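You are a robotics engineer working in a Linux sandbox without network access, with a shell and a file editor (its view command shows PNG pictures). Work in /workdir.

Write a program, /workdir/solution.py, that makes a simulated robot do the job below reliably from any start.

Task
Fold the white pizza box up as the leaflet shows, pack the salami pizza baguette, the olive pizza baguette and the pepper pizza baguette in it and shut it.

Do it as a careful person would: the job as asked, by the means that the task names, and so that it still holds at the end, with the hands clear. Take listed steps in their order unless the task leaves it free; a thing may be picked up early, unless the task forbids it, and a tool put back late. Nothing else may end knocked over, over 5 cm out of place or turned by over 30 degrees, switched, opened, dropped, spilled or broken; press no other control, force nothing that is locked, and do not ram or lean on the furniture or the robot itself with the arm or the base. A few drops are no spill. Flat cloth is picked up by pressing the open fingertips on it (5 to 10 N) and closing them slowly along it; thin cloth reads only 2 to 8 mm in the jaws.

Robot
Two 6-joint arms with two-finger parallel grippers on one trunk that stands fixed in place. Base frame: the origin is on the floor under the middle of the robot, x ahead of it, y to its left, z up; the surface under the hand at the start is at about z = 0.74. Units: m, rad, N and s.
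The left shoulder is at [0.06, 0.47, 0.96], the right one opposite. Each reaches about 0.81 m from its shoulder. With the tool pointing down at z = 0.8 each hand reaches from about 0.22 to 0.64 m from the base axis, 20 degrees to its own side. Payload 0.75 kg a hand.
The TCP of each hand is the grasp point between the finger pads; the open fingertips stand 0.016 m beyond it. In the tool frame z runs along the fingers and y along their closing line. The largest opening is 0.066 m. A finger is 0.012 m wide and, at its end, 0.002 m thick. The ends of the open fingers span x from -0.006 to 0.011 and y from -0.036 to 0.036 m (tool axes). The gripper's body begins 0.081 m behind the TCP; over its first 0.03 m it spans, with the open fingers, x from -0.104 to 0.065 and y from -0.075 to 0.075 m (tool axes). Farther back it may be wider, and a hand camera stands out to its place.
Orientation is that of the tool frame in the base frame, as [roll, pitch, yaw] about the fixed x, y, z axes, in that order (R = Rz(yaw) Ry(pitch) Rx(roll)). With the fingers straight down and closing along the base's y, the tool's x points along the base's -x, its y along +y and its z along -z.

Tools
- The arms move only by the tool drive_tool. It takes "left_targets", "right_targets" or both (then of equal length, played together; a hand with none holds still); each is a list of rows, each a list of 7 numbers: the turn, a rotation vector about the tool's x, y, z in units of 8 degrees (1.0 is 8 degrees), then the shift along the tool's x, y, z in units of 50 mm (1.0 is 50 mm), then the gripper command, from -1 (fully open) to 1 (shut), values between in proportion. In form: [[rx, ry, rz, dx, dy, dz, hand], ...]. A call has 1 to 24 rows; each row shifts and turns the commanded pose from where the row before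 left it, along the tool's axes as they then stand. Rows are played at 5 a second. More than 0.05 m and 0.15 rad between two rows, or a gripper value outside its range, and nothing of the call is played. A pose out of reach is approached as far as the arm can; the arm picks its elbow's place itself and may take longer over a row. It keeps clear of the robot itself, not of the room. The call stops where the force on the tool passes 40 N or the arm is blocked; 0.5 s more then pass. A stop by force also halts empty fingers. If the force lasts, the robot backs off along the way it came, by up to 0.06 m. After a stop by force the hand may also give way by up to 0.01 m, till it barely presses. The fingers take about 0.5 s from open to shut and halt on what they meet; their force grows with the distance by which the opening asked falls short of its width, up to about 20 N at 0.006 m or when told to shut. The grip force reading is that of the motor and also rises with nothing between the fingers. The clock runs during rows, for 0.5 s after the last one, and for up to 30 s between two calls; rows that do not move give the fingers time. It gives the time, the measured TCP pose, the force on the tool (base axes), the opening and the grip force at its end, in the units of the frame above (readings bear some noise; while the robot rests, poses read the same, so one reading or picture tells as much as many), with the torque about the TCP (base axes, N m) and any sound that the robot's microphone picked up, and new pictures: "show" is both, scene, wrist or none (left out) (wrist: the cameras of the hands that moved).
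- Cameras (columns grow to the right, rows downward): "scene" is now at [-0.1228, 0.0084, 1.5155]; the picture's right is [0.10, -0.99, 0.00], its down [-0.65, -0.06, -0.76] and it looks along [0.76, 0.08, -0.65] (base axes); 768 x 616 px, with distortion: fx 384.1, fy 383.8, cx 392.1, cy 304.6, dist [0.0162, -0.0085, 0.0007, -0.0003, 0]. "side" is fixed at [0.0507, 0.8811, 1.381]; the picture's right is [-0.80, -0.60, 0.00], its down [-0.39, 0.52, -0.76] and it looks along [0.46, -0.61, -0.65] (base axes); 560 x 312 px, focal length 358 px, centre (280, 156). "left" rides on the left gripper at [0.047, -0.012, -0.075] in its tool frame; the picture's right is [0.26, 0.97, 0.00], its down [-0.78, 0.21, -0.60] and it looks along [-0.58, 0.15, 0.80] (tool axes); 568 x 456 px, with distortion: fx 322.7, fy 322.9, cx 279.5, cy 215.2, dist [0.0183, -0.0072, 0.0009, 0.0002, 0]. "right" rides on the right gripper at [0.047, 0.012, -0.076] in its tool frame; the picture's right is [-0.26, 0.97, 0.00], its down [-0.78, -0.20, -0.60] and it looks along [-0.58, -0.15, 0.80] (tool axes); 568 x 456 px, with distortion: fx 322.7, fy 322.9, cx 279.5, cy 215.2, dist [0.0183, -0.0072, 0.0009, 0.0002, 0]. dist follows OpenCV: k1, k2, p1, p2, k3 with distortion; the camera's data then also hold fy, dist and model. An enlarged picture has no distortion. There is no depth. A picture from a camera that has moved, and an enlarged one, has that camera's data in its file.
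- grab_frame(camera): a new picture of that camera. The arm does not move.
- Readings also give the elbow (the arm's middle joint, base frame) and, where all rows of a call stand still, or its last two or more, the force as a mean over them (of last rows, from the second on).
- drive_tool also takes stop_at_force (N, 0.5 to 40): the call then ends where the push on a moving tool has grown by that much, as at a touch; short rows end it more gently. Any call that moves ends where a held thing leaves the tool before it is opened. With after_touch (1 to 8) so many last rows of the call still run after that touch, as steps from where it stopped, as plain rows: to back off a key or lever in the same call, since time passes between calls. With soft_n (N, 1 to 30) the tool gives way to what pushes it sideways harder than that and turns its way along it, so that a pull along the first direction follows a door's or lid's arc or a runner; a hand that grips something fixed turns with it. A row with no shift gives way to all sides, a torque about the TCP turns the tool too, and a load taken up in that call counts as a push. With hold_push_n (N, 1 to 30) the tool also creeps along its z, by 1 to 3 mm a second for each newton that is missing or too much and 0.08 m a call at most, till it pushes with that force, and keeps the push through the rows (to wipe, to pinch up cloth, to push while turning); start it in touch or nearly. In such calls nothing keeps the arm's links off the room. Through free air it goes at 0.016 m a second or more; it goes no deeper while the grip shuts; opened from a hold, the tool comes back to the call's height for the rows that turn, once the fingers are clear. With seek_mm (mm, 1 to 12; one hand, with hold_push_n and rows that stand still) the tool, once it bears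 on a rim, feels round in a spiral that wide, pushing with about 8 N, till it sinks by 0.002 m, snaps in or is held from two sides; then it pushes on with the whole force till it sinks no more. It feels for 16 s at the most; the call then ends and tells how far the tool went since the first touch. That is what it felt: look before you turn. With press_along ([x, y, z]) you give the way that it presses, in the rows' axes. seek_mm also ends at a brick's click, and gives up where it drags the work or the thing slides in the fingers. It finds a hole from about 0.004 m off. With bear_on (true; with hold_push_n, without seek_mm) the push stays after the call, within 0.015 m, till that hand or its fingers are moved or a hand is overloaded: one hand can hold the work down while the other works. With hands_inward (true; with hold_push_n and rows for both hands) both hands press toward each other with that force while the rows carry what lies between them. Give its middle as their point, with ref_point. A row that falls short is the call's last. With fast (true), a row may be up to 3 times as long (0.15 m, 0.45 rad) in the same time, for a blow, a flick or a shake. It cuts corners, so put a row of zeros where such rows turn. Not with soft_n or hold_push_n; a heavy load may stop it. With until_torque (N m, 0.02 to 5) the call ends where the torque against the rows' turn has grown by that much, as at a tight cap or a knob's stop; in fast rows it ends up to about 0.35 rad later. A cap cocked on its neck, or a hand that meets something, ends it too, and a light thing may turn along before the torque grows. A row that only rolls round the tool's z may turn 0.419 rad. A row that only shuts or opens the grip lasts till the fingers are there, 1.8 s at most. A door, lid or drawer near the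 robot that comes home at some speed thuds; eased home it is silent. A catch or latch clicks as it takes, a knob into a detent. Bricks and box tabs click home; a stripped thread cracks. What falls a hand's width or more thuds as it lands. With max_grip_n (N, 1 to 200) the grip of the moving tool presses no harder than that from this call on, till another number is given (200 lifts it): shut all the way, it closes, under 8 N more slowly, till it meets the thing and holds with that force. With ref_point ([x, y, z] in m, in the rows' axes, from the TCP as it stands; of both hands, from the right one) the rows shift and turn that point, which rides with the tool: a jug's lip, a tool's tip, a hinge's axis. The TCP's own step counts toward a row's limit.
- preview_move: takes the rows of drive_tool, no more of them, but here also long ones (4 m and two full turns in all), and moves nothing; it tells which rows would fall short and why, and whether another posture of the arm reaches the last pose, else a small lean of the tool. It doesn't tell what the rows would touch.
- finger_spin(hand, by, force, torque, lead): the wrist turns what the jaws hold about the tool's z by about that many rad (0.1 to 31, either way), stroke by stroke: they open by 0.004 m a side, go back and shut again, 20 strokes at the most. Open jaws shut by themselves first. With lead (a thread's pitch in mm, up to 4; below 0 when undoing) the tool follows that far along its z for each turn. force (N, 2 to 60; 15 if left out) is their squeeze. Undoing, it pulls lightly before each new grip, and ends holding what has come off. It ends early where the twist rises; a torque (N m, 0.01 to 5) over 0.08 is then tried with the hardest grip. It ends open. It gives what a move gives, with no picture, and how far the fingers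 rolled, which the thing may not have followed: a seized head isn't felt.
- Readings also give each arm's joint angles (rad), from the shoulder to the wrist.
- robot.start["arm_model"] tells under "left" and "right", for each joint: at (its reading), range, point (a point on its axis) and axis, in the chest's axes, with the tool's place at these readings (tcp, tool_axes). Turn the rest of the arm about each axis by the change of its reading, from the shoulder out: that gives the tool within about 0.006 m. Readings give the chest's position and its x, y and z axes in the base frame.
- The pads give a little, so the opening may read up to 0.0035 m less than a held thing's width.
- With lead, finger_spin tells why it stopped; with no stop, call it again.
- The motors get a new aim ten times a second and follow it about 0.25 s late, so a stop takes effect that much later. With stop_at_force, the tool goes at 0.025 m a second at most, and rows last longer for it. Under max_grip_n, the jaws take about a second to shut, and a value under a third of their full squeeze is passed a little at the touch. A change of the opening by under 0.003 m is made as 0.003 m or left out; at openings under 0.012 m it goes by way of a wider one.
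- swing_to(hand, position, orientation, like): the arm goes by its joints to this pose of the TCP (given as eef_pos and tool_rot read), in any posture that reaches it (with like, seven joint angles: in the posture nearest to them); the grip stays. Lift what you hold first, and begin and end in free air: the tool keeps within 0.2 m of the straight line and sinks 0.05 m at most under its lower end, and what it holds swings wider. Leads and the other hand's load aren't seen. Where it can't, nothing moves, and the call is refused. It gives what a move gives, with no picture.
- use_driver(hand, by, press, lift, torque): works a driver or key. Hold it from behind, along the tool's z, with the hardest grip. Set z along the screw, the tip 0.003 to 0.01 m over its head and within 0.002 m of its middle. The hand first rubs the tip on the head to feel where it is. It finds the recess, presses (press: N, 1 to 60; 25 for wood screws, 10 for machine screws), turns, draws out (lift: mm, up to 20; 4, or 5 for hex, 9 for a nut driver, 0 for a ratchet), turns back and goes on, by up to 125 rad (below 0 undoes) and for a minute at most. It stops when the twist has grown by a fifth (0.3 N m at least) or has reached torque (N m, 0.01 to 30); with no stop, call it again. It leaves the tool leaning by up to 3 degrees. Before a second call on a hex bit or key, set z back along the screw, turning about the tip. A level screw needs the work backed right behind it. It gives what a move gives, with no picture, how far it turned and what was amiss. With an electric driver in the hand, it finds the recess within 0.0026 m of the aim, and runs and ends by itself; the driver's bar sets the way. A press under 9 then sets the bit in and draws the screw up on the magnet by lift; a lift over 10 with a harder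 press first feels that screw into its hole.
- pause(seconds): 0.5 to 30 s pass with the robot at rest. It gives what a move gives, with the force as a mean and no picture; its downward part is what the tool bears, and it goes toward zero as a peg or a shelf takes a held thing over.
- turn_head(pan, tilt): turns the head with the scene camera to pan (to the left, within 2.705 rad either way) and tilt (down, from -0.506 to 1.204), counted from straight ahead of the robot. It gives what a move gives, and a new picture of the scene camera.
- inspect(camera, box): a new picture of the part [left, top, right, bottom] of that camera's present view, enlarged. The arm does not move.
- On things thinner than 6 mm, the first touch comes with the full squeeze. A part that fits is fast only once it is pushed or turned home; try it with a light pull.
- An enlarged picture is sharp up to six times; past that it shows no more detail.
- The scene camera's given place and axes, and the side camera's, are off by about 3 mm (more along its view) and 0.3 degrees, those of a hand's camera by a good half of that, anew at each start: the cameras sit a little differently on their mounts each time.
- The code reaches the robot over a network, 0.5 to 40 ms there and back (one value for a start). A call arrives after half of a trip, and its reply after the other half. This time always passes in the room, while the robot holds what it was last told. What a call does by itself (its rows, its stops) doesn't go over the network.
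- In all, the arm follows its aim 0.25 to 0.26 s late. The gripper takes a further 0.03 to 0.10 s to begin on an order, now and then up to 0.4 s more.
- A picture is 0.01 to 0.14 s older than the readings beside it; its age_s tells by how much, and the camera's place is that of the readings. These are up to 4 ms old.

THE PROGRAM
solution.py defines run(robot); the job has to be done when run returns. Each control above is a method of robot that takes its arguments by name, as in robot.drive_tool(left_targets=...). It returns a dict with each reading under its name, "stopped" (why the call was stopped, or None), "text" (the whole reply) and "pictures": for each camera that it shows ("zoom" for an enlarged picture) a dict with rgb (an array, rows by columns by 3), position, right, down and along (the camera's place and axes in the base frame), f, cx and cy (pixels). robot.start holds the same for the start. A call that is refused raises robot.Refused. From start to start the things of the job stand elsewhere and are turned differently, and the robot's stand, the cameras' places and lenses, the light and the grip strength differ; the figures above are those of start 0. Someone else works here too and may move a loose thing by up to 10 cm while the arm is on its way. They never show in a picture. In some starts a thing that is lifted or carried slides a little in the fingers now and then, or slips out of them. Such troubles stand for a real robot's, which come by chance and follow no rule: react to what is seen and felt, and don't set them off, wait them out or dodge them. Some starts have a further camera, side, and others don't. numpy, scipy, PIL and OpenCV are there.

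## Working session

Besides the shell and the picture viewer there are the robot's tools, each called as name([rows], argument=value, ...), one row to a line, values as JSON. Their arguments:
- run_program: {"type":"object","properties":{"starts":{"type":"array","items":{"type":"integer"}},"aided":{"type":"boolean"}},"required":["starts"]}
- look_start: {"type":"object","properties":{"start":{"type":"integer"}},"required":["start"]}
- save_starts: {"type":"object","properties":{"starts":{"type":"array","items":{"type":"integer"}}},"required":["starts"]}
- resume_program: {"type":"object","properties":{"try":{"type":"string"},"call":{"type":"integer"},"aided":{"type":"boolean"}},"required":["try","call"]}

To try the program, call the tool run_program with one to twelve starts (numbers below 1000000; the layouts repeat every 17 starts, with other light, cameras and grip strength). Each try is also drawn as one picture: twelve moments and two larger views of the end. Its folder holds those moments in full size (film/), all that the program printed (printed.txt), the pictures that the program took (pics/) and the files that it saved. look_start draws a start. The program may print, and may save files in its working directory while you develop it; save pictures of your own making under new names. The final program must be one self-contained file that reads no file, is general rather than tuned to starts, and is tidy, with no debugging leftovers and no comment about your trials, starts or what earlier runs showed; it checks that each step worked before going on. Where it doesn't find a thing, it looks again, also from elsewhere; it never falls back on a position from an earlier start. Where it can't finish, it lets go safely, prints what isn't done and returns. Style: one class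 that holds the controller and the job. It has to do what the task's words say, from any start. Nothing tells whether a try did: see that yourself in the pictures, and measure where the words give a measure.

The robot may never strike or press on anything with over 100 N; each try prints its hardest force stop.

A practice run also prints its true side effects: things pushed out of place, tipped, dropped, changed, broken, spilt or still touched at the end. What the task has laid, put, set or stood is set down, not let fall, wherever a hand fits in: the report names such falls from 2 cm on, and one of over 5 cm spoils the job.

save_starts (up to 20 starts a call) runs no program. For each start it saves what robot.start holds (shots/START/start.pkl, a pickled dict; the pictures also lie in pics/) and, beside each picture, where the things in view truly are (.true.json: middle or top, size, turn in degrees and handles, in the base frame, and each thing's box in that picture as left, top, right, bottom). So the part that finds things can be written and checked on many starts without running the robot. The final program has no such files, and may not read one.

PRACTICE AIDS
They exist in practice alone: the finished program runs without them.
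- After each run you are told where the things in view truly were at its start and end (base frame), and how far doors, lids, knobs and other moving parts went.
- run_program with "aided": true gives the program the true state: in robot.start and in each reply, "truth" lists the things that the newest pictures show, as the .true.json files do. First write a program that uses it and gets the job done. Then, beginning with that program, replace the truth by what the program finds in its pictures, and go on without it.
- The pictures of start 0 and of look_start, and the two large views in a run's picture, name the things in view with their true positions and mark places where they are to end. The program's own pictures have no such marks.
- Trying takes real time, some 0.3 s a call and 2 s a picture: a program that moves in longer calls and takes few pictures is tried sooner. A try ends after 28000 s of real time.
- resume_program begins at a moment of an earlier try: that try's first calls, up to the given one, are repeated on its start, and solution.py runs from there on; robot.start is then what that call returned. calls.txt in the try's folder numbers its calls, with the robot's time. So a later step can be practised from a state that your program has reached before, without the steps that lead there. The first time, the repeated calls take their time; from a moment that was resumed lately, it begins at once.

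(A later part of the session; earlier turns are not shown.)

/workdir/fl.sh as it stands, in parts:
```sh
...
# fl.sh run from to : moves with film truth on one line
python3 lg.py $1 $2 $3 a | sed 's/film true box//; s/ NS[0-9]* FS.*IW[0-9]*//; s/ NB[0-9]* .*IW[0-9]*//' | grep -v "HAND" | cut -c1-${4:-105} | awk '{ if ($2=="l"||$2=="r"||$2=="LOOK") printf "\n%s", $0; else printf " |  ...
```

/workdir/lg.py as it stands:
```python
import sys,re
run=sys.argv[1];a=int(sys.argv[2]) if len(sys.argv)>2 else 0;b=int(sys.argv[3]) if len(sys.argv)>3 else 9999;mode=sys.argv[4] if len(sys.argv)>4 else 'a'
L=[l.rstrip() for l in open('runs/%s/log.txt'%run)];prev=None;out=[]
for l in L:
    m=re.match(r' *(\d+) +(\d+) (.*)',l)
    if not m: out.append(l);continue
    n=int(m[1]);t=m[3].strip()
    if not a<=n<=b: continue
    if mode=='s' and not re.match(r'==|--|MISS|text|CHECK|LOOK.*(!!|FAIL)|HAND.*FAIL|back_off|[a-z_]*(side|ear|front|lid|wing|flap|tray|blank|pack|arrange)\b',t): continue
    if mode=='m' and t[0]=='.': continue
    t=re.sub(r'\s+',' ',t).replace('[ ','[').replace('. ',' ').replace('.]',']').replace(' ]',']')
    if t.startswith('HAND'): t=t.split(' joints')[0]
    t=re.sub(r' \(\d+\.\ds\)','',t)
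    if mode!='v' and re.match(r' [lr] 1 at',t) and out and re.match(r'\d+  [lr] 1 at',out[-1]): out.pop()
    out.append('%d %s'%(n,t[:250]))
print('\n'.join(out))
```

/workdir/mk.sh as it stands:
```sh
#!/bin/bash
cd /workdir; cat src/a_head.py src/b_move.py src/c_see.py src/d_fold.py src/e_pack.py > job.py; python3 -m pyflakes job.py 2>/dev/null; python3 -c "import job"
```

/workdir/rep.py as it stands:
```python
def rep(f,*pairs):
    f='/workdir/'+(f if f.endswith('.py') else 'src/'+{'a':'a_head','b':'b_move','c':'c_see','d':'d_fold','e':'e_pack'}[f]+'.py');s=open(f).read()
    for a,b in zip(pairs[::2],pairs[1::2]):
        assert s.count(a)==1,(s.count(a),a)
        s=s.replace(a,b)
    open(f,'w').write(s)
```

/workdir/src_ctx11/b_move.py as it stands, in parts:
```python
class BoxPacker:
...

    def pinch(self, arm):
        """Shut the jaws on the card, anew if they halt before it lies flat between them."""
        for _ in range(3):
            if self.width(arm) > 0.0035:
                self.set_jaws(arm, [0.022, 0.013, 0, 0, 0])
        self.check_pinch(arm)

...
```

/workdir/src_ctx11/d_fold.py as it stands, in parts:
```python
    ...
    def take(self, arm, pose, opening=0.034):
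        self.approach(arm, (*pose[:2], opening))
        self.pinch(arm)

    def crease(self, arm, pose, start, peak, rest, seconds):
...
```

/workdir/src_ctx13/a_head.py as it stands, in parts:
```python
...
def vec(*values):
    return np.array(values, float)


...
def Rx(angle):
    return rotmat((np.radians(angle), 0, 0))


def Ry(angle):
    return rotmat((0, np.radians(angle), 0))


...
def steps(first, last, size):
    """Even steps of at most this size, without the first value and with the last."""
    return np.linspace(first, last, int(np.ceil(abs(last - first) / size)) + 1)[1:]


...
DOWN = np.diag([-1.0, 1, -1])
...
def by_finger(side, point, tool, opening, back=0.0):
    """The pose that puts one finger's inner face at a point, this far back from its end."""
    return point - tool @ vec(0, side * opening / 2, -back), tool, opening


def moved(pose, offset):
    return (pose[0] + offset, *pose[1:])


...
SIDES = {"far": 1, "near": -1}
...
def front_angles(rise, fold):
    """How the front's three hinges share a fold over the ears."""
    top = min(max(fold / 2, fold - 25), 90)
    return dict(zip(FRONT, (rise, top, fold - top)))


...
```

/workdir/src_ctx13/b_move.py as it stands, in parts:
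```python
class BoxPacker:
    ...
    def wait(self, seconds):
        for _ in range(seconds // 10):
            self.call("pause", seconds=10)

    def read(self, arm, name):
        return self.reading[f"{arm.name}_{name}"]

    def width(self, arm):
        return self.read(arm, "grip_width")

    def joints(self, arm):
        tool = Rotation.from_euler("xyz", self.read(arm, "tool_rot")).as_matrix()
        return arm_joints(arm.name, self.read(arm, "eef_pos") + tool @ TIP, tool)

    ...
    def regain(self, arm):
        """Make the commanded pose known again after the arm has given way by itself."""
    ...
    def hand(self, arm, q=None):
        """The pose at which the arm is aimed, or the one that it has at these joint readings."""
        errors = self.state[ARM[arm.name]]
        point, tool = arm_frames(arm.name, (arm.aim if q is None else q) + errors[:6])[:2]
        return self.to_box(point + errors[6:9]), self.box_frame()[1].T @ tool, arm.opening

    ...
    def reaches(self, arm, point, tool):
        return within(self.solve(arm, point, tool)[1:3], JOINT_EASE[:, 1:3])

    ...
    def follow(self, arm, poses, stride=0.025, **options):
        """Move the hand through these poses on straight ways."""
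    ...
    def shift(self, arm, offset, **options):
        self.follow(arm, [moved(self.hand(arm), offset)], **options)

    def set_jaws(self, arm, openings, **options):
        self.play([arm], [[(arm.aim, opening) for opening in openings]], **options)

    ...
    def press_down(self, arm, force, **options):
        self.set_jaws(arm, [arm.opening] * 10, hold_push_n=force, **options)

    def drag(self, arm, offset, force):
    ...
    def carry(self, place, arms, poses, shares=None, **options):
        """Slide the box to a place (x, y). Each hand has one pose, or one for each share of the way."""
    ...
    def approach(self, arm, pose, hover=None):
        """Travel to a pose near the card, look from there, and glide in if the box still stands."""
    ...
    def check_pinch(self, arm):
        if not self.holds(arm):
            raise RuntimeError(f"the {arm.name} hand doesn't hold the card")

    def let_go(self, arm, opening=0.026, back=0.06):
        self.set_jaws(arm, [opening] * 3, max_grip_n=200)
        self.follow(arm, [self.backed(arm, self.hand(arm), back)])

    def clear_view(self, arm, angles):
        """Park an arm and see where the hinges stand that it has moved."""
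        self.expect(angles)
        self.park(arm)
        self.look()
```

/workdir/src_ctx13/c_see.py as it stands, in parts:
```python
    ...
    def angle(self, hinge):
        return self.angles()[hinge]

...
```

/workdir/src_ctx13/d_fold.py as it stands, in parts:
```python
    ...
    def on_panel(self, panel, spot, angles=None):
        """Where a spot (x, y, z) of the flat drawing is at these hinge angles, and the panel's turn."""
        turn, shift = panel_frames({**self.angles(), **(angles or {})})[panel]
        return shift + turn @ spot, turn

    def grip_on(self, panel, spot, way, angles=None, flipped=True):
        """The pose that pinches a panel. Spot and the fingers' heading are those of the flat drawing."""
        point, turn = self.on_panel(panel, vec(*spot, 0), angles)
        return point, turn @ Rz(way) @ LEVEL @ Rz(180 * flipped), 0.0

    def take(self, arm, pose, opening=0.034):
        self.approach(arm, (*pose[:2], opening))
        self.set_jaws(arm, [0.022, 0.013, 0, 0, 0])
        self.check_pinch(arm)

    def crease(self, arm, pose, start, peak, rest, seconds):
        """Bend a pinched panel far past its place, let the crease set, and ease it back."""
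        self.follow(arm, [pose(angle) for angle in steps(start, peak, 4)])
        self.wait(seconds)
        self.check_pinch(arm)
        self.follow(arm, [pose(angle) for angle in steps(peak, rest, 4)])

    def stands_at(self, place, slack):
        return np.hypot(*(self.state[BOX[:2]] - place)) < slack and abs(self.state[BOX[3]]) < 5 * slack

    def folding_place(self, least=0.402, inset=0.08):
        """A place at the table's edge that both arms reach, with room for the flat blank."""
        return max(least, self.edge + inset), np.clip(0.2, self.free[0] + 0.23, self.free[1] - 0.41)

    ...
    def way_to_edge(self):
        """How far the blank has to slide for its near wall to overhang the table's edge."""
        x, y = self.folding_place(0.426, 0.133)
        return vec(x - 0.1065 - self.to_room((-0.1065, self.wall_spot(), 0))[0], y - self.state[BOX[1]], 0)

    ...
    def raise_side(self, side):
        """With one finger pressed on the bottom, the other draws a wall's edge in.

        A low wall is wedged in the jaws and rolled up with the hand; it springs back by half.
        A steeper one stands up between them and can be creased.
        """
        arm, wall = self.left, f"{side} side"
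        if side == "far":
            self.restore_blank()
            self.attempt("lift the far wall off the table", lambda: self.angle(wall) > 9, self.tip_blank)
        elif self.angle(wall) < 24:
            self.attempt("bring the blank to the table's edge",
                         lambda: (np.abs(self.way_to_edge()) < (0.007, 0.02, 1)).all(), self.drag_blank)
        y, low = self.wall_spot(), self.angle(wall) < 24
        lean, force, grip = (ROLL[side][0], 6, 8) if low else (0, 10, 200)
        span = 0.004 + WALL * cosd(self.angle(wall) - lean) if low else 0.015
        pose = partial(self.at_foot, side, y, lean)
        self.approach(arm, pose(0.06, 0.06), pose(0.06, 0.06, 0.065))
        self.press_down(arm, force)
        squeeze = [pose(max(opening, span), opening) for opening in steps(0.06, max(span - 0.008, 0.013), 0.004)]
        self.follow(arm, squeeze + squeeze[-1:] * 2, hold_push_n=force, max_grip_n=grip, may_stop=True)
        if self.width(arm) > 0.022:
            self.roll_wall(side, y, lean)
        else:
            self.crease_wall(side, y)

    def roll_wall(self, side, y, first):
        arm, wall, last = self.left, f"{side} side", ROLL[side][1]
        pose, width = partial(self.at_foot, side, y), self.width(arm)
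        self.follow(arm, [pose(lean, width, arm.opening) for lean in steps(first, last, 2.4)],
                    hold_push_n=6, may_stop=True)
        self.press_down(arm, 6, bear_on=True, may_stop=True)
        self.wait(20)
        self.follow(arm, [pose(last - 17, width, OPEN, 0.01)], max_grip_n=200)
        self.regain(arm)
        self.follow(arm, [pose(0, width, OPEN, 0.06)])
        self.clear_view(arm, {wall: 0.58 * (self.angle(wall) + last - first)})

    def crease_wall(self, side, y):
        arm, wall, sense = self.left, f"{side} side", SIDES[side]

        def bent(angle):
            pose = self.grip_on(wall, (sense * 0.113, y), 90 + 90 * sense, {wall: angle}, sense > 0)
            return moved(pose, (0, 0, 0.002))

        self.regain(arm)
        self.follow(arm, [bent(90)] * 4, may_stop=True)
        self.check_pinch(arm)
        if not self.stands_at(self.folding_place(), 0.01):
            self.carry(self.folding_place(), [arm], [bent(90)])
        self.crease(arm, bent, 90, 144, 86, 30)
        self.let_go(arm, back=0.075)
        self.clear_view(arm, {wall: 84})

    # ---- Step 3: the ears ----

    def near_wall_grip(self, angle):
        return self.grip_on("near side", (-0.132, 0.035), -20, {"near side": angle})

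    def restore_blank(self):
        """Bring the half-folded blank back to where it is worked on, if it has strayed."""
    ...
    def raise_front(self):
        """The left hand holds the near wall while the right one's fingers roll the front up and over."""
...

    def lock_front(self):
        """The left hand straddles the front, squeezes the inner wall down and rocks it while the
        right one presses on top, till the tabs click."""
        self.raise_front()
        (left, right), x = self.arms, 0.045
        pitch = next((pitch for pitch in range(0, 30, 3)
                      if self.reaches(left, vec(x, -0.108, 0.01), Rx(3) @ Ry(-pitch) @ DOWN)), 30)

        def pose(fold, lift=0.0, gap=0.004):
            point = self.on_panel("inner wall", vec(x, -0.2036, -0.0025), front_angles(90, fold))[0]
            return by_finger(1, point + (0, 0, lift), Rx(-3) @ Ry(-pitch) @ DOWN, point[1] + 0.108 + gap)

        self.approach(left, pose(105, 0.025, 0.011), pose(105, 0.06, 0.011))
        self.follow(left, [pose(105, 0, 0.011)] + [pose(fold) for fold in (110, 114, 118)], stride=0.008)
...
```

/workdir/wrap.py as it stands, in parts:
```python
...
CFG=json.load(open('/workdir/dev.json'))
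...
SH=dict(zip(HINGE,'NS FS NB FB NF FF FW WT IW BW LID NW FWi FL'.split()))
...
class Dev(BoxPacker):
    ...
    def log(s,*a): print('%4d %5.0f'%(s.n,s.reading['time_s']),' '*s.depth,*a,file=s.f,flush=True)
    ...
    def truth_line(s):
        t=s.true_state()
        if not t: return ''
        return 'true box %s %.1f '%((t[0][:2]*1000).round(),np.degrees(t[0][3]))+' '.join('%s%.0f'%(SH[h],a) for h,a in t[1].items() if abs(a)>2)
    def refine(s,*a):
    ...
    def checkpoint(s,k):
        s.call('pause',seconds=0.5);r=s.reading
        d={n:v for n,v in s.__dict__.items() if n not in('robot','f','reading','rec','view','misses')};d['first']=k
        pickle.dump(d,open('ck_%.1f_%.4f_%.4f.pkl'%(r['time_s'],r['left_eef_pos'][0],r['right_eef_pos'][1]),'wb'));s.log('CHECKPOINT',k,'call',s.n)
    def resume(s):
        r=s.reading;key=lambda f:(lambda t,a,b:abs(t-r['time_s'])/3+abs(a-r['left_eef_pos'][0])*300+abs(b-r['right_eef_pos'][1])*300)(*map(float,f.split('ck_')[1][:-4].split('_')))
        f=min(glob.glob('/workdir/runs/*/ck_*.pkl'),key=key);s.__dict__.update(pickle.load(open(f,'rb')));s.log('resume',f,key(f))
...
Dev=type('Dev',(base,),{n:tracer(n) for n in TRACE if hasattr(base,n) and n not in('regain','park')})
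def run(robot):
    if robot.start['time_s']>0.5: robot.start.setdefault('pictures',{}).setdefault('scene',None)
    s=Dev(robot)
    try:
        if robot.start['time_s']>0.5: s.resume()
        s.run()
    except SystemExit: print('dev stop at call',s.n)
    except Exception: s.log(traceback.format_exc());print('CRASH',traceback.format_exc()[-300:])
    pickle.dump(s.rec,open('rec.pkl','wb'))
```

```bash
cd /workdir && for r in 49 52; do n=$(grep -m1 " lock_front" runs/067_start$r/log.txt | awk '{print $1}');m=$(grep -m1 "== 6" runs/067_start$r/log.txt | awk '{print $1}'); echo "== $r"; python3 lg.py 067_start$r $((n+22)) $m a | grep -v HAND | sed 's/film true box//; s/NB[0-9]* FB[0-9]*//; s/NB [^ ]* FB [^ ]*//;s/NF[0-9]* FF[0-9]*//' | cut -c1-110 | sed -n '/approach left \[45/,$p' | awk '{ if ($2 ~ /^\[/) printf " | %s", $0; else printf "\n%s", $0 }' | cut -c1-170 | head -32; done; python3 lg.py 067_start60 408 427 a | sed 's/film true box//; s/NB[0-9]* FB[0-9]*//; s/NB [^ ]* FB [^ ]*//;s/NF[0-9]* FF[0-9]*//'| awk '{ if ($2 ~ /^\[/) printf " | %s", $0; else printf "\n%s", $0 }' | cut -c1-170; grep -l "" runs/067_start60/pics/*json | wc -l; ls runs/067_start60/pics/*png | sed -n '98,112p' | xargs -n1 basename | tr '\n' ' '
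```

```text
== 49

308 approach left [45 -89 70] [45 -89 105]
309  l 24 at [47.8 -92.7 105.6] off [2.8 -3.6 0.3] 0.5° w 59.8/60 F [-9 8 1]
310 LOOK ok 0.88 box [409 194] 1.9 err [-0.2 4.1] 0.1 |NS 90/91 FS 90/90  NF 90/91 FF 92/89 FW 84/87 WT 90/94 
312  l 1 at [47.6 -93.8 105.7] off [2.6 -4.6 0.4] 0.3° w 59.8/60 F [-4 3 -0] | 313  [409 189] 1.7 NS91 FS90   FW87 WT94 IW19
314  l 4 at [46.2 -92.1 70.1] off [1.2 -3 -0.1] 0.5° w 59.8/60 F [2 -2 3] | 315  [409 189] 1.8 NS91 FS90   FW87 WT94 IW19
316  l 1 at [44.1 -89 64.1] off [-0.9 0.2 -6.2] 0.8° w 59.8/60 F [8 -8 -2] | 317  [409 189] 1.8 NS91 FS90   FW87 WT94 IW19
318  l 1 at [45.7 -89.9 67.8] off [0.7 -0.7 -2.5] 0.4° w 59.8/60 F [11 -10 -2] | 319  [409 189] 1.8 NS91 FS90   FW87 WT94 IW20
320  l 1 at [47 -90.2 70.3] off [2 -1 0] 0.6° w 59.8/60 F [2 -2 -4] | 321  [409 189] 1.8 NS91 FS90   FW87 WT94 IW20
322  l 7 at [46.8 -91.8 35.6] off [1.8 -4.8 0.6] 1.1° w 51.1/50 F [-0 1 6] | 323  [411 187] 1.5 NS91 FS90   FW87 WT94 IW25
324  r 3 at [-84.4 -122.4 83.7] off [0.6 2.6 -1.3] 0.3° w 5.0/6 F [3 11 -4] | 325  [406 180] 4.0 NS90 FS90   FW87 WT96 IW21
326  l 4 at [48.2 -96.3 27.8] off [3.2 -5.7 6.7] 1.7° w 42.5/43 F [-7 7 8] | 327  [406 181] 3.9 NS90 FS90   FW88 WT97 IW33
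328  l 18 at [47.9 -105.5 19] off [2.9 -3 1] 0.9° w 8.3/0 F [1 -2 -5] | 329  [407 187] 2.6 NS88 FS88   FW90 WT69 IW111
330  r 4 at [-66.8 -103.2 63.8] off [-0.3 0 -1.5] 0.4° w 5.0/6 F [-4 -13 4] | 331  [407 187] 2.4 NS88 FS88   FW90 WT69 IW111
332  r 6 at [-61.6 -94.7 61] off [4.9 8.5 23.7] 2.4° w 4.3/6 F [-7 -9 17] | 333  [415 194] 1.1 NS88 FS88   FW90 WT71 IW110
334 text: None ['heard: click, click']
334  l 5 at [53.3 -100.6 15.8] off [8.3 3.3 3.5] 1.5° w 10.4/0 F [15 -10 -0] | 335  [415 194] 0.8 NS89 FS89   FW90 WT80 IW100
336  l 5 at [53.6 -99.3 15.1] off [8.6 3.5 1.8] 0.9° w 8.6/0 F [-11 16 6] | 337  [415 195] 0.7 NS89 FS89   FW90 WT80 IW100
338  r 5 at [-65.2 -103.7 95.1] off [1.3 -0.5 -2.1] 0.3° w 5.0/6 F [-2 -2 -6] | 339  [412 191] 1.2 NS89 FS89   FW90 WT81 IW100
341  r 46 at [-119.7 -793.9 311.9] off [-0.8 -0.1 -0.1] 0.3° w 31.0/30 F [-0 -1 3]
341 let_go left 0.04 0.07
342  l 3 at [48.8 -104.4 12.1] off [3.8 -1.6 -1.2] 0.6° w 40.3/40 F [-8 8 1] max_grip_n | 343  [411 189] 1.3 NS89 FS89   FW90 WT81 IW98
344  l 3 at [46.8 -110.2 82.3] off [1.8 -3.8 -0.9] 0.9° w 40.3/40 F [-1 1 -5] | 345  [411 189] 1.3 NS89 FS89   FW90 WT81 IW98
347  l 27 at [-84.3 410.3 312.2] off [0.6 -3.9 2.7] 0.3° w 40.3/40 F [7 3 3]
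351 LOOK ok 0.73 box [412 194] 1.5 err [0.6 4.6] 0.5 |NS 88/? FS 90/?  NF 95/? FF 95/? FW 87/? WT 88/? IW 89/?
352 CHECKPOINT 6 call 352
352 == 6 raise the lid
352 raise_lid
352 hold_box [410 166]
352 take right [-106 -45 28] 0.03
352 approach right [-106 -45 28]
== 52

394 approach left [45 -89 70] [45 -89 105]
395  l 24 at [47.1 -88.8 105.8] off [2.1 0.4 0.5] 0.4° w 59.9/60 F [-10 8 1]
396 LOOK ok 0.86 box [409 209] 1.4 err [-1.2 0.1] 0.2 |NS 86/86 FS 88/87  NF 90/89 FF 79/90!! FW 84/86 WT 82/7
398  l 1 at [47.5 -89.9 105.6] off [2.5 -0.7 0.4] 0.4° w 59.9/60 F [-8 8 1] | 399  [410 209] 1.2 NS87 FS87   FW86 WT73 IW42
400  l 4 at [45.8 -89.2 70.3] off [0.8 -0 0] 0.3° w 59.9/60 F [2 -1 4] | 401  [410 209] 1.2 NS87 FS87   FW86 WT73 IW42
402  l 7 at [46.5 -88 37.4] off [1.5 -0.9 2.4] 0.3° w 51.1/50 F [-8 7 4] | 403  [410 208] 1.2 NS87 FS88   FW86 WT74 IW44
404  r 3 at [-84 -124.3 83.1] off [1 0.7 -1.9] 0.2° w 5.6/6 F [4 11 -4] | 405  [401 201] 7.0 NS88 FS88   FW86 WT78 IW40
406  l 4 at [47.4 -93 25.6] off [2.4 -2.4 4.5] 0.7° w 43.0/43 F [-9 9 6] | 407  [401 200] 7.0 NS89 FS89   FW87 WT89 IW45
408 text: stopped in row 6 (left hand): the held thing left the tool; the commanded pose is now the measured o
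409  l 12 at [45.3 -103.5 18.6] off [0.3 -1 0.6] 0.5° w 8.5/0 F [11 -10 -4] | 410  [405 207] 3.2 NS88 FS88   FW90 WT71 IW110
410  l 18 at [45.3 -103.5 18.6] off [0.3 -1 0.6] 0.5° w 8.5/0 F [11 -10 -4] | 411  [405 207] 3.2 NS88 FS88   FW90 WT71 IW110
412  r 4 at [-68.4 -101.4 55.2] off [-1.9 -0.3 -10.1] 0.8° w 5.2/6 F [-6 -15 8] | 413  [416 215] -0.3 NS88 FS88   FW90 WT71 IW110
414  r 1 at [-68.2 -101 55.2] off [-1.7 0.1 -10.1] 0.8° w 5.2/6 F [-1 8 -0] | 415  [416 215] -0.3 NS88 FS88   FW90 WT71 IW110
416  r 1 at [-66.3 -102.6 56.1] off [0.1 -1.5 -9.1] 0.7° w 5.6/6 F [2 13 -6] | 417  [415 214] -0.4 NS88 FS88   FW90 WT71 IW109
418  r 1 at [-65.6 -104.2 61] off [0.9 -3.1 -4.3] 0.7° w 5.6/6 F [4 14 -6] | 419  [414 212] -0.5 NS88 FS88   FW90 WT71 IW109
420  r 6 at [-61.6 -97.4 55.3] off [4.9 3.7 18.1] 1.6° w 4.7/6 F [-7 -17 18] | 421  [419 217] -1.2 NS88 FS88   FW90 WT71 IW109
422  l 5 at [48.1 -98.6 14.2] off [3.1 5.3 2] 1.8° w 10.4/0 F [11 -6 2] | 423  [416 217] -2.0 NS89 FS89   FW90 WT74 IW106
424  l 5 at [48.5 -97.1 13.6] off [3.5 5.7 0.3] 0.7° w 8.8/0 F [-11 15 6] | 425  [416 217] -1.9 NS88 FS88   FW90 WT74 IW107
426 text: None ['heard: click, click']
426  l 5 at [48.2 -98.2 12.5] off [3.2 5.5 0.3] 1.9° w 10.4/0 F [12 -8 -1] | 427  [416 217] -1.9 NS89 FS89   FW90 WT80 IW101
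428  l 5 at [49 -96.4 11.8] off [4 6.4 -1.5] 1.1° w 8.8/0 F [-13 15 5] | 429  [416 218] -1.6 NS89 FS89   FW90 WT79 IW101
430  r 5 at [-64.8 -104.8 94.4] off [1.7 -3.7 -2.9] 0.6° w 5.6/6 F [1 -0 -6] | 431  [410 212] 0.5 NS89 FS89   FW90 WT80 IW101
434  r 47 at [-121.8 -803.4 306.9] off [-2.1 2.2 -2.5] 0.5° w 30.1/30 F [-5 3 -5]
434 let_go left 0.04 0.07
435  l 3 at [46.2 -102 12.1] off [1.2 0.8 -1.2] 0.6° w 39.4/40 F [-8 6 1] max_grip_n | 436  [409 210] 0.8 NS89 FS89   FW90 WT79 IW100
437  l 3 at [44.4 -106.6 80.1] off [-0.6 -0.1 -3] 0.3° w 39.4/40 F [0 1 -6] | 438  [409 210] 0.8 NS89 FS89   FW90 WT79 IW100
441  l 26 at [-91.6 397.2 309.7] off [0.6 -0.8 -0.1] 0.3° w 39.4/40 F [8 3 2]
445 LOOK ok 0.81 box [408 209] 1.2 err [-1 -1.4] 0.2 |NS 88/? FS 89/?  NF 90/? FF 81/? FW 89/? WT 95/? IW 92/?
446 CHECKPOINT 6 call 446
446 == 6 raise the lid
446 raise_lid

408 HAND left FAIL 0.43 tip moved [0 0 0]
409  l 1 at [46.9 -91.9 105.7] off [1.9 -2.7 0.4] 0.2° w 60.5/60 F [-8 7 1] | 410  [408 189] 1.1 NS84 FS84   FW86 WT50 IW66
411  l 4 at [45.8 -90.8 69.7] off [0.8 -1.6 -0.5] 0.0° w 60.5/60 F [2 -1 3] | 412  [408 189] 1.1 NS84 FS84   FW86 WT50 IW67
413  l 1 at [44.7 -89.8 68.2] off [-0.3 -0.6 -2.1] 0.3° w 60.5/60 F [9 -9 -2] | 414  [408 189] 1.1 NS84 FS84   FW86 WT50 IW67
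415  l 1 at [43.4 -87.2 66.1] off [-1.6 2 -4.2] 0.6° w 60.5/60 F [12 -10 -3] | 416  [408 189] 1.1 NS84 FS84   FW86 WT50 IW67
417  l 1 at [44.6 -88.7 70.3] off [-0.4 0.5 0] 0.5° w 60.5/60 F [-0 1 -5] | 418  [408 189] 1.1 NS84 FS84   FW86 WT50 IW68
419  l 7 at [44 -88 34.3] off [-1 -0.9 -0.7] 0.3° w 49.3/50 F [-8 6 4] | 420  [409 187] 1.2 NS84 FS84   FW87 WT48 IW75
421  r 3 at [-86.1 -123 85.9] off [-1.1 2 0.9] 0.5° w 5.6/6 F [2 10 -4] | 422  [403 183] 4.9 NS84 FS84   FW87 WT47 IW77
423  l 4 at [45.6 -92.7 24] off [0.6 -2.1 2.9] 0.5° w 42.8/43 F [-7 7 6] | 424  [404 181] 4.8 NS85 FS85   FW88 WT44 IW93
425  l 18 at [45.4 -104.5 18.8] off [0.4 -2 0.8] 0.5° w 8.3/0 F [8 -7 -5] | 426  [407 186] 2.6 NS88 FS88   FW91 WT58 IW121
427  r 4 at [-66.8 -102.5 64.4] off [-0.3 -0.4 -0.8] 0.3° w 5.6/6 F [-2 -10 4]
201
319_zoom.png 325_zoom.png 327_zoom.png 329_zoom.png 331_zoom.png 332_zoom.png 337_zoom.png 338_right.png 343_zoom.png 344_left.png 358_zoom.png 360_zoom.png 361_left.png 375_zoom.png 378_zoom.png 
```

```bash
cd /workdir && cat >> rep.py <<'E'
def between(part,a,b,new):
    f='/workdir/src/'+{'a':'a_head','b':'b_move','c':'c_see','d':'d_fold','e':'e_pack'}[part]+'.py';s=open(f).read()
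    i=s.index(a);j=s.index(b,i);open(f,'w').write(s[:i]+new+s[j:])
E
python3 - <<'E'
from rep import rep,between
rep('b','''        self.set_jaws(arm, [arm.opening] * 10, hold_push_n=force, **options)
''','''        """Press on what lies just below. The first step takes up the joints' friction."""
        self.shift(arm, (0, 0, -0.002))
        self.set_jaws(arm, [arm.opening] * 10, hold_push_n=force, **options)
        if self.hand(arm, self.joints(arm))[0][2] < -0.008:
            raise RuntimeError("the fingers find nothing to press on")
''')
rep('d','''        elif self.angle(wall) < 24:
''','''        elif self.angle(wall) < 24 or self.way_to_edge()[0] > 0.01:
''','''        self.press_down(arm, 6, bear_on=True, may_stop=True)
        self.wait(20)
''','''        self.set_jaws(arm, [arm.opening] * 10, hold_push_n=6, bear_on=True, may_stop=True)
        self.wait(20)
''')
between('d','    def crease_wall(','    # ---- Step 3','''    def crease_wall(self, side, y):
        """Bend a wall till it stays up, then take it nearer its edge so that the hand clears the bottom."""
        arm, wall, sense = self.left, f"{side} side", SIDES[side]

        def bent(angle, out=0.134):
            pose = self.grip_on(wall, (sense * out, y), 90 + 90 * sense, {wall: angle}, sense > 0)
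            return moved(pose, (0, 0, 0.002))

        self.regain(arm)
        self.follow(arm, [bent(90, 0.113)] * 4, may_stop=True)
        self.check_pinch(arm)
        self.crease(arm, partial(bent, out=0.113), 90, 130, 80, 10)
        self.set_jaws(arm, [0.024] * 3)
        self.follow(arm, [(*bent(80)[:2], 0.024)], stride=0.007)
        self.pinch(arm)
        if not self.stands_at(self.folding_place(), 0.01):
            self.carry(self.folding_place(), [arm], [bent(80)])
        self.crease(arm, bent, 80, 144, 86, 40)
        self.let_go(arm)
        self.clear_view(arm, {wall: 84})

''')
rep('d','''        self.set_jaws(arm, [0.022, 0.013, 0, 0, 0])
        self.check_pinch(arm)
''','''        self.pinch(arm)
''','''    def lock_front(self):
''','''    def lock_front(self):
        self.raise_front()
        self.tuck_front()

    def tuck_front(self):
''','''        self.raise_front()
        (left, right), x''','''        (left, right), x''')
rep('b','''    def let_go(self''','''    def pinch(self, arm):
        self.set_jaws(arm, [0.022, 0.013, 0, 0, 0])
        self.check_pinch(arm)

    def let_go(self''')
rep('wrap.py',"    def resume(s):\n","""    def raise_front(s):
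        if s.__dict__.pop('raised',0): return
        super().raise_front();s.raised=1;s.checkpoint(5);del s.raised
    def resume(s):
""","'%s%.0f'%(SH[h],a) for h,a in t[1].items() if abs(a)>2","'%s%.*f'%(SH[h],int(SH[h] in('FW','WT','IW')),a) for h,a in t[1].items() if abs(a)>2",
"def run(robot):\n","""if CFG.get('exp'): exec(open('/workdir/'+CFG['exp']).read())
def run(robot):
""")
E
./mk.sh; cat > exp1.py <<'E'
def tuck_front(self):
    (left, right), x = self.arms, 0.045
    pitch = next((pitch for pitch in range(0, 30, 3) if self.reaches(left, vec(x, -0.108, 0.01), Rx(3) @ Ry(-pitch) @ DOWN)), 30)
    def pose(fold, lift=0.0, gap=0.004):
        point = self.on_panel("inner wall", vec(x, -0.2036, -0.0025), front_angles(90, fold))[0]
        return by_finger(1, point + (0, 0, lift), Rx(-3) @ Ry(-pitch) @ DOWN, point[1] + 0.108 + gap)
    self.approach(left, pose(105, 0.025, 0.011), pose(105, 0.06, 0.011))
    self.follow(left, [pose(105, 0, 0.011)] + [pose(fold) for fold in (110, 114, 118)], stride=0.008)
    slant = self.hand(right)[1]
    self.follow(right, [(vec(-0.085, -0.125, 0.085), slant, 0.006)])
    self.heard = ""
    self.follow(left, [pose(fold, -0.003) for fold in steps(118, 136, 5)], may_stop=True)
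    self.follow(left, [pose(fold, -0.004, 0.002) for fold in (*steps(136, 160, 5), 160, 160)], may_stop=True)
    for f in (165,170,175,180):
        self.follow(left, [(*pose(f, 0, 0)[:2], 0.0)]*3, may_stop=True,max_grip_n=5)
    for g in (5,8,12,200,5,3):
        self.log('grip',g);self.set_jaws(left,[0]*8,max_grip_n=g,may_stop=True)
    for g in (4,8):
      for roll in (-10, 3)*2:
        self.log('roll',roll,g)
        tool = Rx(roll) @ Ry(-pitch) @ DOWN
        point = by_finger(-1, vec(x, -0.108, 0.013), tool, self.width(left))[0]
        self.follow(left, [(point, tool, 0.0)] * 3, stride=0.002, may_stop=True,max_grip_n=g)
    for w in (0.013,0.016,0.02,0):
        self.log('open',w);self.set_jaws(left,[w]*6,max_grip_n=200,may_stop=True)
    raise SystemExit
Dev.tuck_front=tuck_front
E
echo '{"until":5,"oracle":false,"misses":0,"film":["tuck_front"],"exp":"exp1.py"}' > dev.json; grep CHECKPOINT runs/067_start{60,50}/log.txt
```

```text
runs/067_start60/log.txt:  36    76  CHECKPOINT 1 call 36
runs/067_start60/log.txt:  92   225  CHECKPOINT 2 call 92
runs/067_start60/log.txt: 166   406  CHECKPOINT 3 call 166
runs/067_start60/log.txt: 288   735  CHECKPOINT 4 call 288
runs/067_start60/log.txt: 362   961  CHECKPOINT 5 call 362
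runs/067_start50/log.txt:  36    74  CHECKPOINT 1 call 36
runs/067_start50/log.txt:  93   222  CHECKPOINT 2 call 93
runs/067_start50/log.txt: 162   408  CHECKPOINT 3 call 162
runs/067_start50/log.txt: 187   474  CHECKPOINT 4 call 187
runs/067_start50/log.txt: 262   700  CHECKPOINT 5 call 262
```

resume_program(try="067_start50", call=262, aided=true)

```text
start 50: the program ran to its end; ended at 811 s after 91 calls; force stops 0; side effects: pizza carton front is still touched; pizza carton inner is still touched; picture: runs/068_start50/film.png
truly, at the start (base frame, m): white pizza box middle [0.447, 0.169, 0.741], turned -2.0 degrees; salami pizza baguette middle [0.464, -0.155, 0.754], turned -95.0 degrees; white pizza box inside top [0.447, 0.171, 0.743], turned -2.0 degrees; olive pizza baguette middle [0.543, -0.168, 0.754], turned -97.0 degrees; pepper pizza baguette middle [0.622, -0.181, 0.754], turned -99.0 degrees; white pizza box left side middle [0.316, 0.172, 0.741], turned to 0.0 degrees (shut 90.0, open 0.0); white pizza box left front ear middle [0.312, 0.04, 0.741], turned to -0.0 degrees (shut 90.0, open 0.0); white pizza box left back ear middle [0.32, 0.303, 0.741], turned to 0.0 degrees (shut 90.0, open 0.0); white pizza box front wall middle [0.443, 0.038, 0.741], turned to -0.0 degrees (shut 90.0, open 0.0); white pizza box wall top middle [0.443, 0.01, 0.741], turned to -0.0 degrees (shut 90.0, open 0.0); white pizza box back wall middle [0.451, 0.3, 0.741], turned to -0.0 degrees (shut 90.0, open 0.0); white pizza box inner wall middle [0.442, -0.018, 0.741], turned to 0.0 degrees (shut 90.0, open 0.0); white pizza box right side middle [0.578, 0.165, 0.741], turned to 0.0 degrees (shut 90.0, open 0.0); white pizza box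 right front ear middle [0.574, 0.033, 0.741], turned to -0.0 degrees (shut 90.0, open 0.0); white pizza box left lid wing middle [0.333, 0.433, 0.741], turned to 0.0 degrees (shut 90.0, open 0.0); baking tray middle [0.543, -0.168, 0.746], turned -97.0 degrees
truly, at the end (base frame, m): white pizza box middle [0.402, 0.191, 0.747], turned 1.0 degrees; salami pizza baguette middle [0.464, -0.155, 0.754], turned -95.0 degrees; white pizza box inside top [0.402, 0.193, 0.748], turned 1.0 degrees; olive pizza baguette middle [0.543, -0.168, 0.754], turned -97.0 degrees; pepper pizza baguette middle [0.622, -0.181, 0.754], turned -99.0 degrees; white pizza box right front ear middle [0.483, 0.088, 0.767], turned to 90.0 degrees (shut 90.0, open 0.0); white pizza box front wall middle [0.404, 0.084, 0.766], turned to 90.5 degrees (shut 90.0, open 0.0); white pizza box inner wall middle [0.404, 0.09, 0.77], turned to 120.9 degrees (shut 90.0, open 0.0); white pizza box wall top middle [0.404, 0.086, 0.792], turned to 58.5 degrees (shut 90.0, open 0.0); white pizza box left front ear middle [0.326, 0.085, 0.767], turned to 90.0 degrees (shut 90.0, open 0.0); white pizza box right side middle [0.51, 0.192, 0.771], turned to 87.8 degrees (shut 90.0, open 0.0); white pizza box left side middle [0.295, 0.188, 0.771], turned to 87.8 degrees (shut 90.0, open 0.0); white pizza box right back ear middle [0.48, 0.298, 0.777], turned to 83.8 degrees (shut 90.0, open 0.0); white pizza box back wall middle [0.4, 0.322, 0.752], turned to -0.5 degrees (shut 90.0, open 0.0); white pizza box left back ear middle [0.32, 0.294, 0.777], turned to 83.6 degrees (shut 90.0, open 0.0); baking tray middle [0.543, -0.168, 0.746], turned -97.0 degrees
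truly, parts that move: white pizza box left side turns from 90 (shut) to 0 (open) degrees: 0 at the start, 0 to 134.5 on the way, 87.8 at the end; white pizza box left front ear turns from 90 (shut) to 0 (open) degrees: -0 at the start, -0.9 to 154.9 on the way, 90 at the end; white pizza box left back ear turns from 90 (shut) to 0 (open) degrees: 0 at the start, -0.9 to 149.7 on the way, 83.6 at the end; white pizza box front wall turns from 90 (shut) to 0 (open) degrees: -0 at the start, -0.8 to 91.4 on the way, 90.5 at the end; white pizza box wall top turns from 90 (shut) to 0 (open) degrees: -0 at the start, -0.2 to 60.2 on the way, 58.5 at the end; white pizza box back wall turns from 90 (shut) to 0 (open) degrees: -0 at the start, -0.5 to 13.7 on the way, -0.5 at the end; white pizza box inner wall turns from 90 (shut) to 0 (open) degrees: 0 at the start, 0 to 122.3 on the way, 120.9 at the end; white pizza box right side turns from 90 (shut) to 0 (open) degrees: 0 at the start, 0 to 134.6 on the way, 87.8 at the end
dev stop at call 353
```

```bash
cd /workdir; cat > ff.sh <<'E'
#!/bin/bash
python3 lg.py $1 ${2:-0} ${3:-9999} a | grep -v "HAND" | sed 's/film true box//; s/NB[-0-9]* FB[-0-9]*//; s/NB [^ ]* FB [^ ]*//;s/NF[0-9]* FF[0-9]*//; s/max_grip_n//; s/ BW.*//' | awk '{ if ($2 ~ /^\[/) {$1="";printf " |%s", $0} else if ($2 ~ /^(grip|roll|open|>)/) {$1="";printf "\n%s:", $0;k=1} else {printf (k?" %s":"\n%s"), $0;k=0} }' | tr -s ' ' | cut -c1-${4:-170}; echo
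E
chmod +x ff.sh; ./ff.sh 068_start50 | tail -46; grep CHECKP runs/068_start50/log.txt; head -3 runs/068_start50/calls.txt; tail -2 runs/068_start50/calls.txt
```

```text
282 l 7 at [-102.8 31.5 28.1] off [2.8 -3.5 3.1] 1.0° w 1.9/0 F [-6 5 9]
282 carry [402 190]
283 l 22 at [-104.7 10.5 27] off [3.8 -1.7 2] 0.8° w 1.9/0 F [-4 8 8]
283 r 22 at [-73.4 -137.4 91.5] off [1.8 -2.3 -2] 0.5° w 0.0/0 F [-4 -13 1]
284 r 19 at [-62.8 -69.7 59.4] off [7.2 4.1 17.8] 2.0° w 0.0/0 F [-6 -14 13]
285 r 11 at [-69.7 -67.4 54.3] off [0.3 6.4 12.7] 1.4° w 0.0/0 F [1 4 8]
285 let_go left 0.03 0.07
286 l 3 at [-101.5 32.5 26.9] off [4.1 -2.5 2] 1.0° w 29.8/30 F [-3 2 -1] 
287 l 3 at [-103.7 55.8 90.6] off [-0.4 -3.2 -0.1] 0.9° w 29.8/30 F [-1 0 -6]
288 l 22 at [-87.1 415.7 313.3] off [0.8 -1.2 2.8] 0.4° w 29.8/30 F [0 -1 -5]
289 LOOK ok 0.87 box [406 189] 1.0 err [2.5 -2] -0.2 |NS 83/83 FS 83/83 NF 90/89 FF 90/89 FW 85/87 WT 90/45!! IW 25/72!!
290 CHECKPOINT 5 call 290
290 approach left [45 -89 70] [45 -89 105]
291 l 24 at [43.7 -90.8 107.1] off [-1.3 -1.7 1.9] 0.1° w 59.0/60 F [-9 7 0]
292 LOOK ok 0.89 box [406 189] 1.0 err [2.3 -2.1] -0.1 |NS 84/84 FS 84/84 NF 90/89 FF 89/89 FW 85/87 WT 90/44!! IW 25/75!!
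294 l 1 at [44.4 -91.5 107] off [-0.6 -2.3 1.8] 0.1° w 59.0/60 F [-7 7 1] | [404 191] 1.2 NS84 FS84 FW86.9 WT44.3 IW76.3
296 l 4 at [42.5 -90.5 70.3] off [-2.5 -1.3 0] 0.4° w 59.0/60 F [2 -2 3] | [404 191] 1.2 NS84 FS84 FW87.0 WT44.3 IW76.7
298 l 1 at [42.4 -90.2 69] off [-2.6 -1 -1.3] 0.3° w 59.0/60 F [-10 8 1] | [404 191] 1.2 NS84 FS84 FW87.0 WT44.3 IW77.0
300 l 1 at [45.4 -89.2 69.8] off [0.4 0 -0.5] 0.3° w 59.0/60 F [-10 9 0] | [404 191] 1.2 NS84 FS84 FW87.0 WT44.3 IW77.3
302 l 7 at [46.4 -88.4 36.4] off [1.4 -1.3 1.5] 0.5° w 50.9/50 F [-5 6 2] | [404 191] 1.2 NS84 FS84 FW87.0 WT44.3 IW77.9
304 r 3 at [-83.9 -124.2 83.2] off [1.1 0.8 -1.8] 0.3° w 5.8/6 F [2 11 -6] | [394 183] 7.8 NS84 FS84 FW87.0 WT40.7 IW80.2
306 l 4 at [47 -93.4 29.2] off [2 -2.7 8.2] 0.7° w 42.7/43 F [-9 9 11] | [394 182] 7.8 NS84 FS84 FW88.1 WT38.3 IW94.5
308 l 7 at [50.9 -102.7 24.4] off [5.9 -6.1 14.7] 2.1° w 27.6/27 F [0 1 14] | [399 179] 6.8 NS86 FS86 FW89.0 WT41.8 IW108.6
310 l 3 at [48.5 -102.3 24.5] off [3.5 -5 12.2] 1.2° w 27.1/0 F [4 -4 -1] | [398 181] 5.9 NS86 FS86 FW89.0 WT43.1 IW108.0
312 l 3 at [48.5 -103.2 20.2] off [3.5 -4.2 9] 1.2° w 26.6/0 F [-5 3 7] | [398 180] 5.8 NS86 FS86 FW89.2 WT44.0 IW110.6
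314 l 3 at [48 -102.8 17.7] off [3 -2 7.3] 0.9° w 26.6/0 F [-6 7 7] | [398 180] 5.8 NS87 FS87 FW89.3 WT44.2 IW111.8
316 l 3 at [48 -104.2 14] off [3 -1.7 4] 0.7° w 24.2/0 F [-8 8 4] | [398 180] 5.8 NS87 FS87 FW89.6 WT44.9 IW115.2
 grip 5: 318 l 8 at [48 -104.5 13.8] off [3 -2 3.8] 0.7° w 24.0/0 F [-8 6 4] | [398 180] 5.7 NS87 FS87 FW89.7 WT44.5 IW116.3
 grip 8: 320 l 8 at [46.8 -106.2 12.7] off [1.8 -3.6 2.7] 0.7° w 18.0/0 F [-6 5 4] | [398 181] 5.4 NS87 FS87 FW90.4 WT45.0 IW122.3
 grip 12: 322 l 8 at [45.9 -106.6 12.3] off [0.9 -4.1 2.4] 0.8° w 10.8/0 F [-2 0 4] | [399 185] 4.2 NS88 FS88 FW90.6 WT54.5 IW122.3
 grip 200: 324 l 8 at [45.9 -106.5 12] off [0.9 -4 2] 0.7° w 8.4/0 F [-2 1 6] | [401 187] 3.0 NS88 FS88 FW90.6 WT58.3 IW121.1
 grip 5: 326 l 8 at [45.9 -106.5 11.9] off [0.9 -4 1.9] 0.7° w 9.1/0 F [-1 0 5] | [401 187] 3.0 NS88 FS88 FW90.5 WT59.6 IW119.8
 grip 3: 328 l 8 at [45.9 -106.5 11.8] off [0.9 -4 1.8] 0.6° w 9.4/0 F [-2 2 5] | [401 187] 3.0 NS88 FS88 FW90.5 WT59.9 IW119.4
 roll -10 4: 330 l 4 at [45.2 -104.8 14] off [0.2 -1.5 1.8] 0.1° w 11.0/0 F [10 -10 -4] | [401 190] 2.6 NS88 FS88 FW90.5 WT60.1 IW119.3
 roll 3 4: 332 l 5 at [45 -102.6 12.2] off [-0 -0.1 -1] 0.3° w 10.6/0 F [-11 10 1] | [402 190] 2.0 NS88 FS88 FW90.4 WT58.4 IW118.9
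 roll -10 4: 334 l 5 at [44.9 -104.2 13.7] off [-0.1 -1.4 1.6] 0.2° w 11.0/0 F [11 -10 -2] | [402 191] 2.2 NS88 FS88 FW90.5 WT59.5 IW119.8
 roll 3 4: 336 l 5 at [44.7 -103.3 12.2] off [-0.3 -0.8 -1.1] 0.2° w 10.6/0 F [-10 10 2] | [402 190] 1.5 NS88 FS88 FW90.4 WT58.3 IW119.0
 roll -10 8: 338 l 5 at [45 -103.6 14.7] off [0 -0.8 2.6] 0.3° w 10.3/0 F [9 -9 0] | [403 191] 1.3 NS88 FS88 FW90.5 WT59.8 IW119.7
 roll 3 8: 340 l 5 at [44.6 -103.5 12.6] off [-0.4 -0.6 -0.6] 0.2° w 9.1/0 F [-11 11 1] | [403 191] 1.3 NS88 FS88 FW90.5 WT59.8 IW119.5
 roll -10 8: 342 l 5 at [45.6 -104.3 15.2] off [0.6 -0.8 3] 0.3° w 10.1/0 F [11 -9 -0] | [403 191] 1.3 NS88 FS88 FW90.5 WT60.2 IW119.3
 roll 3 8: 344 l 5 at [44.2 -103.5 12.3] off [-0.8 -0.5 -1] 0.2° w 9.1/0 F [-10 11 1] | [403 191] 1.2 NS88 FS88 FW90.5 WT60.2 IW119.3
 open 0.013: 346 l 6 at [44.1 -103.2 11.8] off [-0.9 -0.3 -1.5] 0.3° w 13.0/13 F [-8 7 -0] | [402 189] 1.2 NS88 FS88 FW90.4 WT53.3 IW120.2
 open 0.016: 348 l 6 at [44.1 -103 11.7] off [-0.9 -0.1 -1.6] 0.3° w 16.3/16 F [5 -5 1] | [403 188] 1.1 NS88 FS88 FW89.9 WT52.1 IW117.2
 open 0.02: 350 l 6 at [44.1 -103.2 11.7] off [-0.9 -0.2 -1.6] 0.3° w 18.5/20 F [-2 0 -0] | [403 187] 1.1 NS88 FS88 FW89.7 WT50.6 IW115.9
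 open 0: 352 l 6 at [44.2 -103.9 10.9] off [-0.8 -1 -2.4] 0.5° w 8.2/0 F [4 -4 -0] | [402 191] 1.1 NS88 FS88 FW90.5 WT58.5 IW120.9

 290   754    CHECKPOINT 5 call 290
1 0.8 s swing_to
2 6.0 s drive_tool
3 6.7 s swing_to
352 811.1 s drive_tool
353 811.1 s inspect
```

```bash
cd /workdir && ls runs/068_start50/pics/*png | xargs -n1 basename | tr '\n' ' '; python3 - <<'E'
from PIL import Image
import glob
f=sorted(glob.glob('/workdir/runs/068_start50/pics/*png'))
sel=[x for x in f][5:14]
W=Image.new('RGB',(1500,1100))
for i,x in enumerate([sel[0],sel[1],sel[2],f[13],f[15],f[22]]):
    im=Image.open(x);im.thumbnail((500,550));W.paste(im,(i%3*500,i//3*550));print(x)
W.save('/tmp/m.png')
E
```

```text
311_zoom.png 312_left.png 319_zoom.png 320_right.png 336_zoom.png 339_zoom.png 340_left.png 342_zoom.png 345_zoom.png 347_zoom.png 349_zoom.png 351_zoom.png 353_zoom.png 355_zoom.png 357_zoom.png 359_zoom.png 361_zoom.png 363_zoom.png 365_zoom.png 367_zoom.png 369_zoom.png 371_zoom.png 373_zoom.png 375_zoom.png 377_zoom.png 379_zoom.png 381_zoom.png 383_zoom.png 385_zoom.png 387_zoom.png 389_zoom.png 391_zoom.png 393_zoom.png 396_zoom.png 398_zoom.png 400_zoom.png 402_zoom.png /workdir/runs/068_start50/pics/339_zoom.png
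/workdir/runs/068_start50/pics/340_left.png
/workdir/runs/068_start50/pics/342_zoom.png
/workdir/runs/068_start50/pics/355_zoom.png
/workdir/runs/068_start50/pics/359_zoom.png
/workdir/runs/068_start50/pics/373_zoom.png
```

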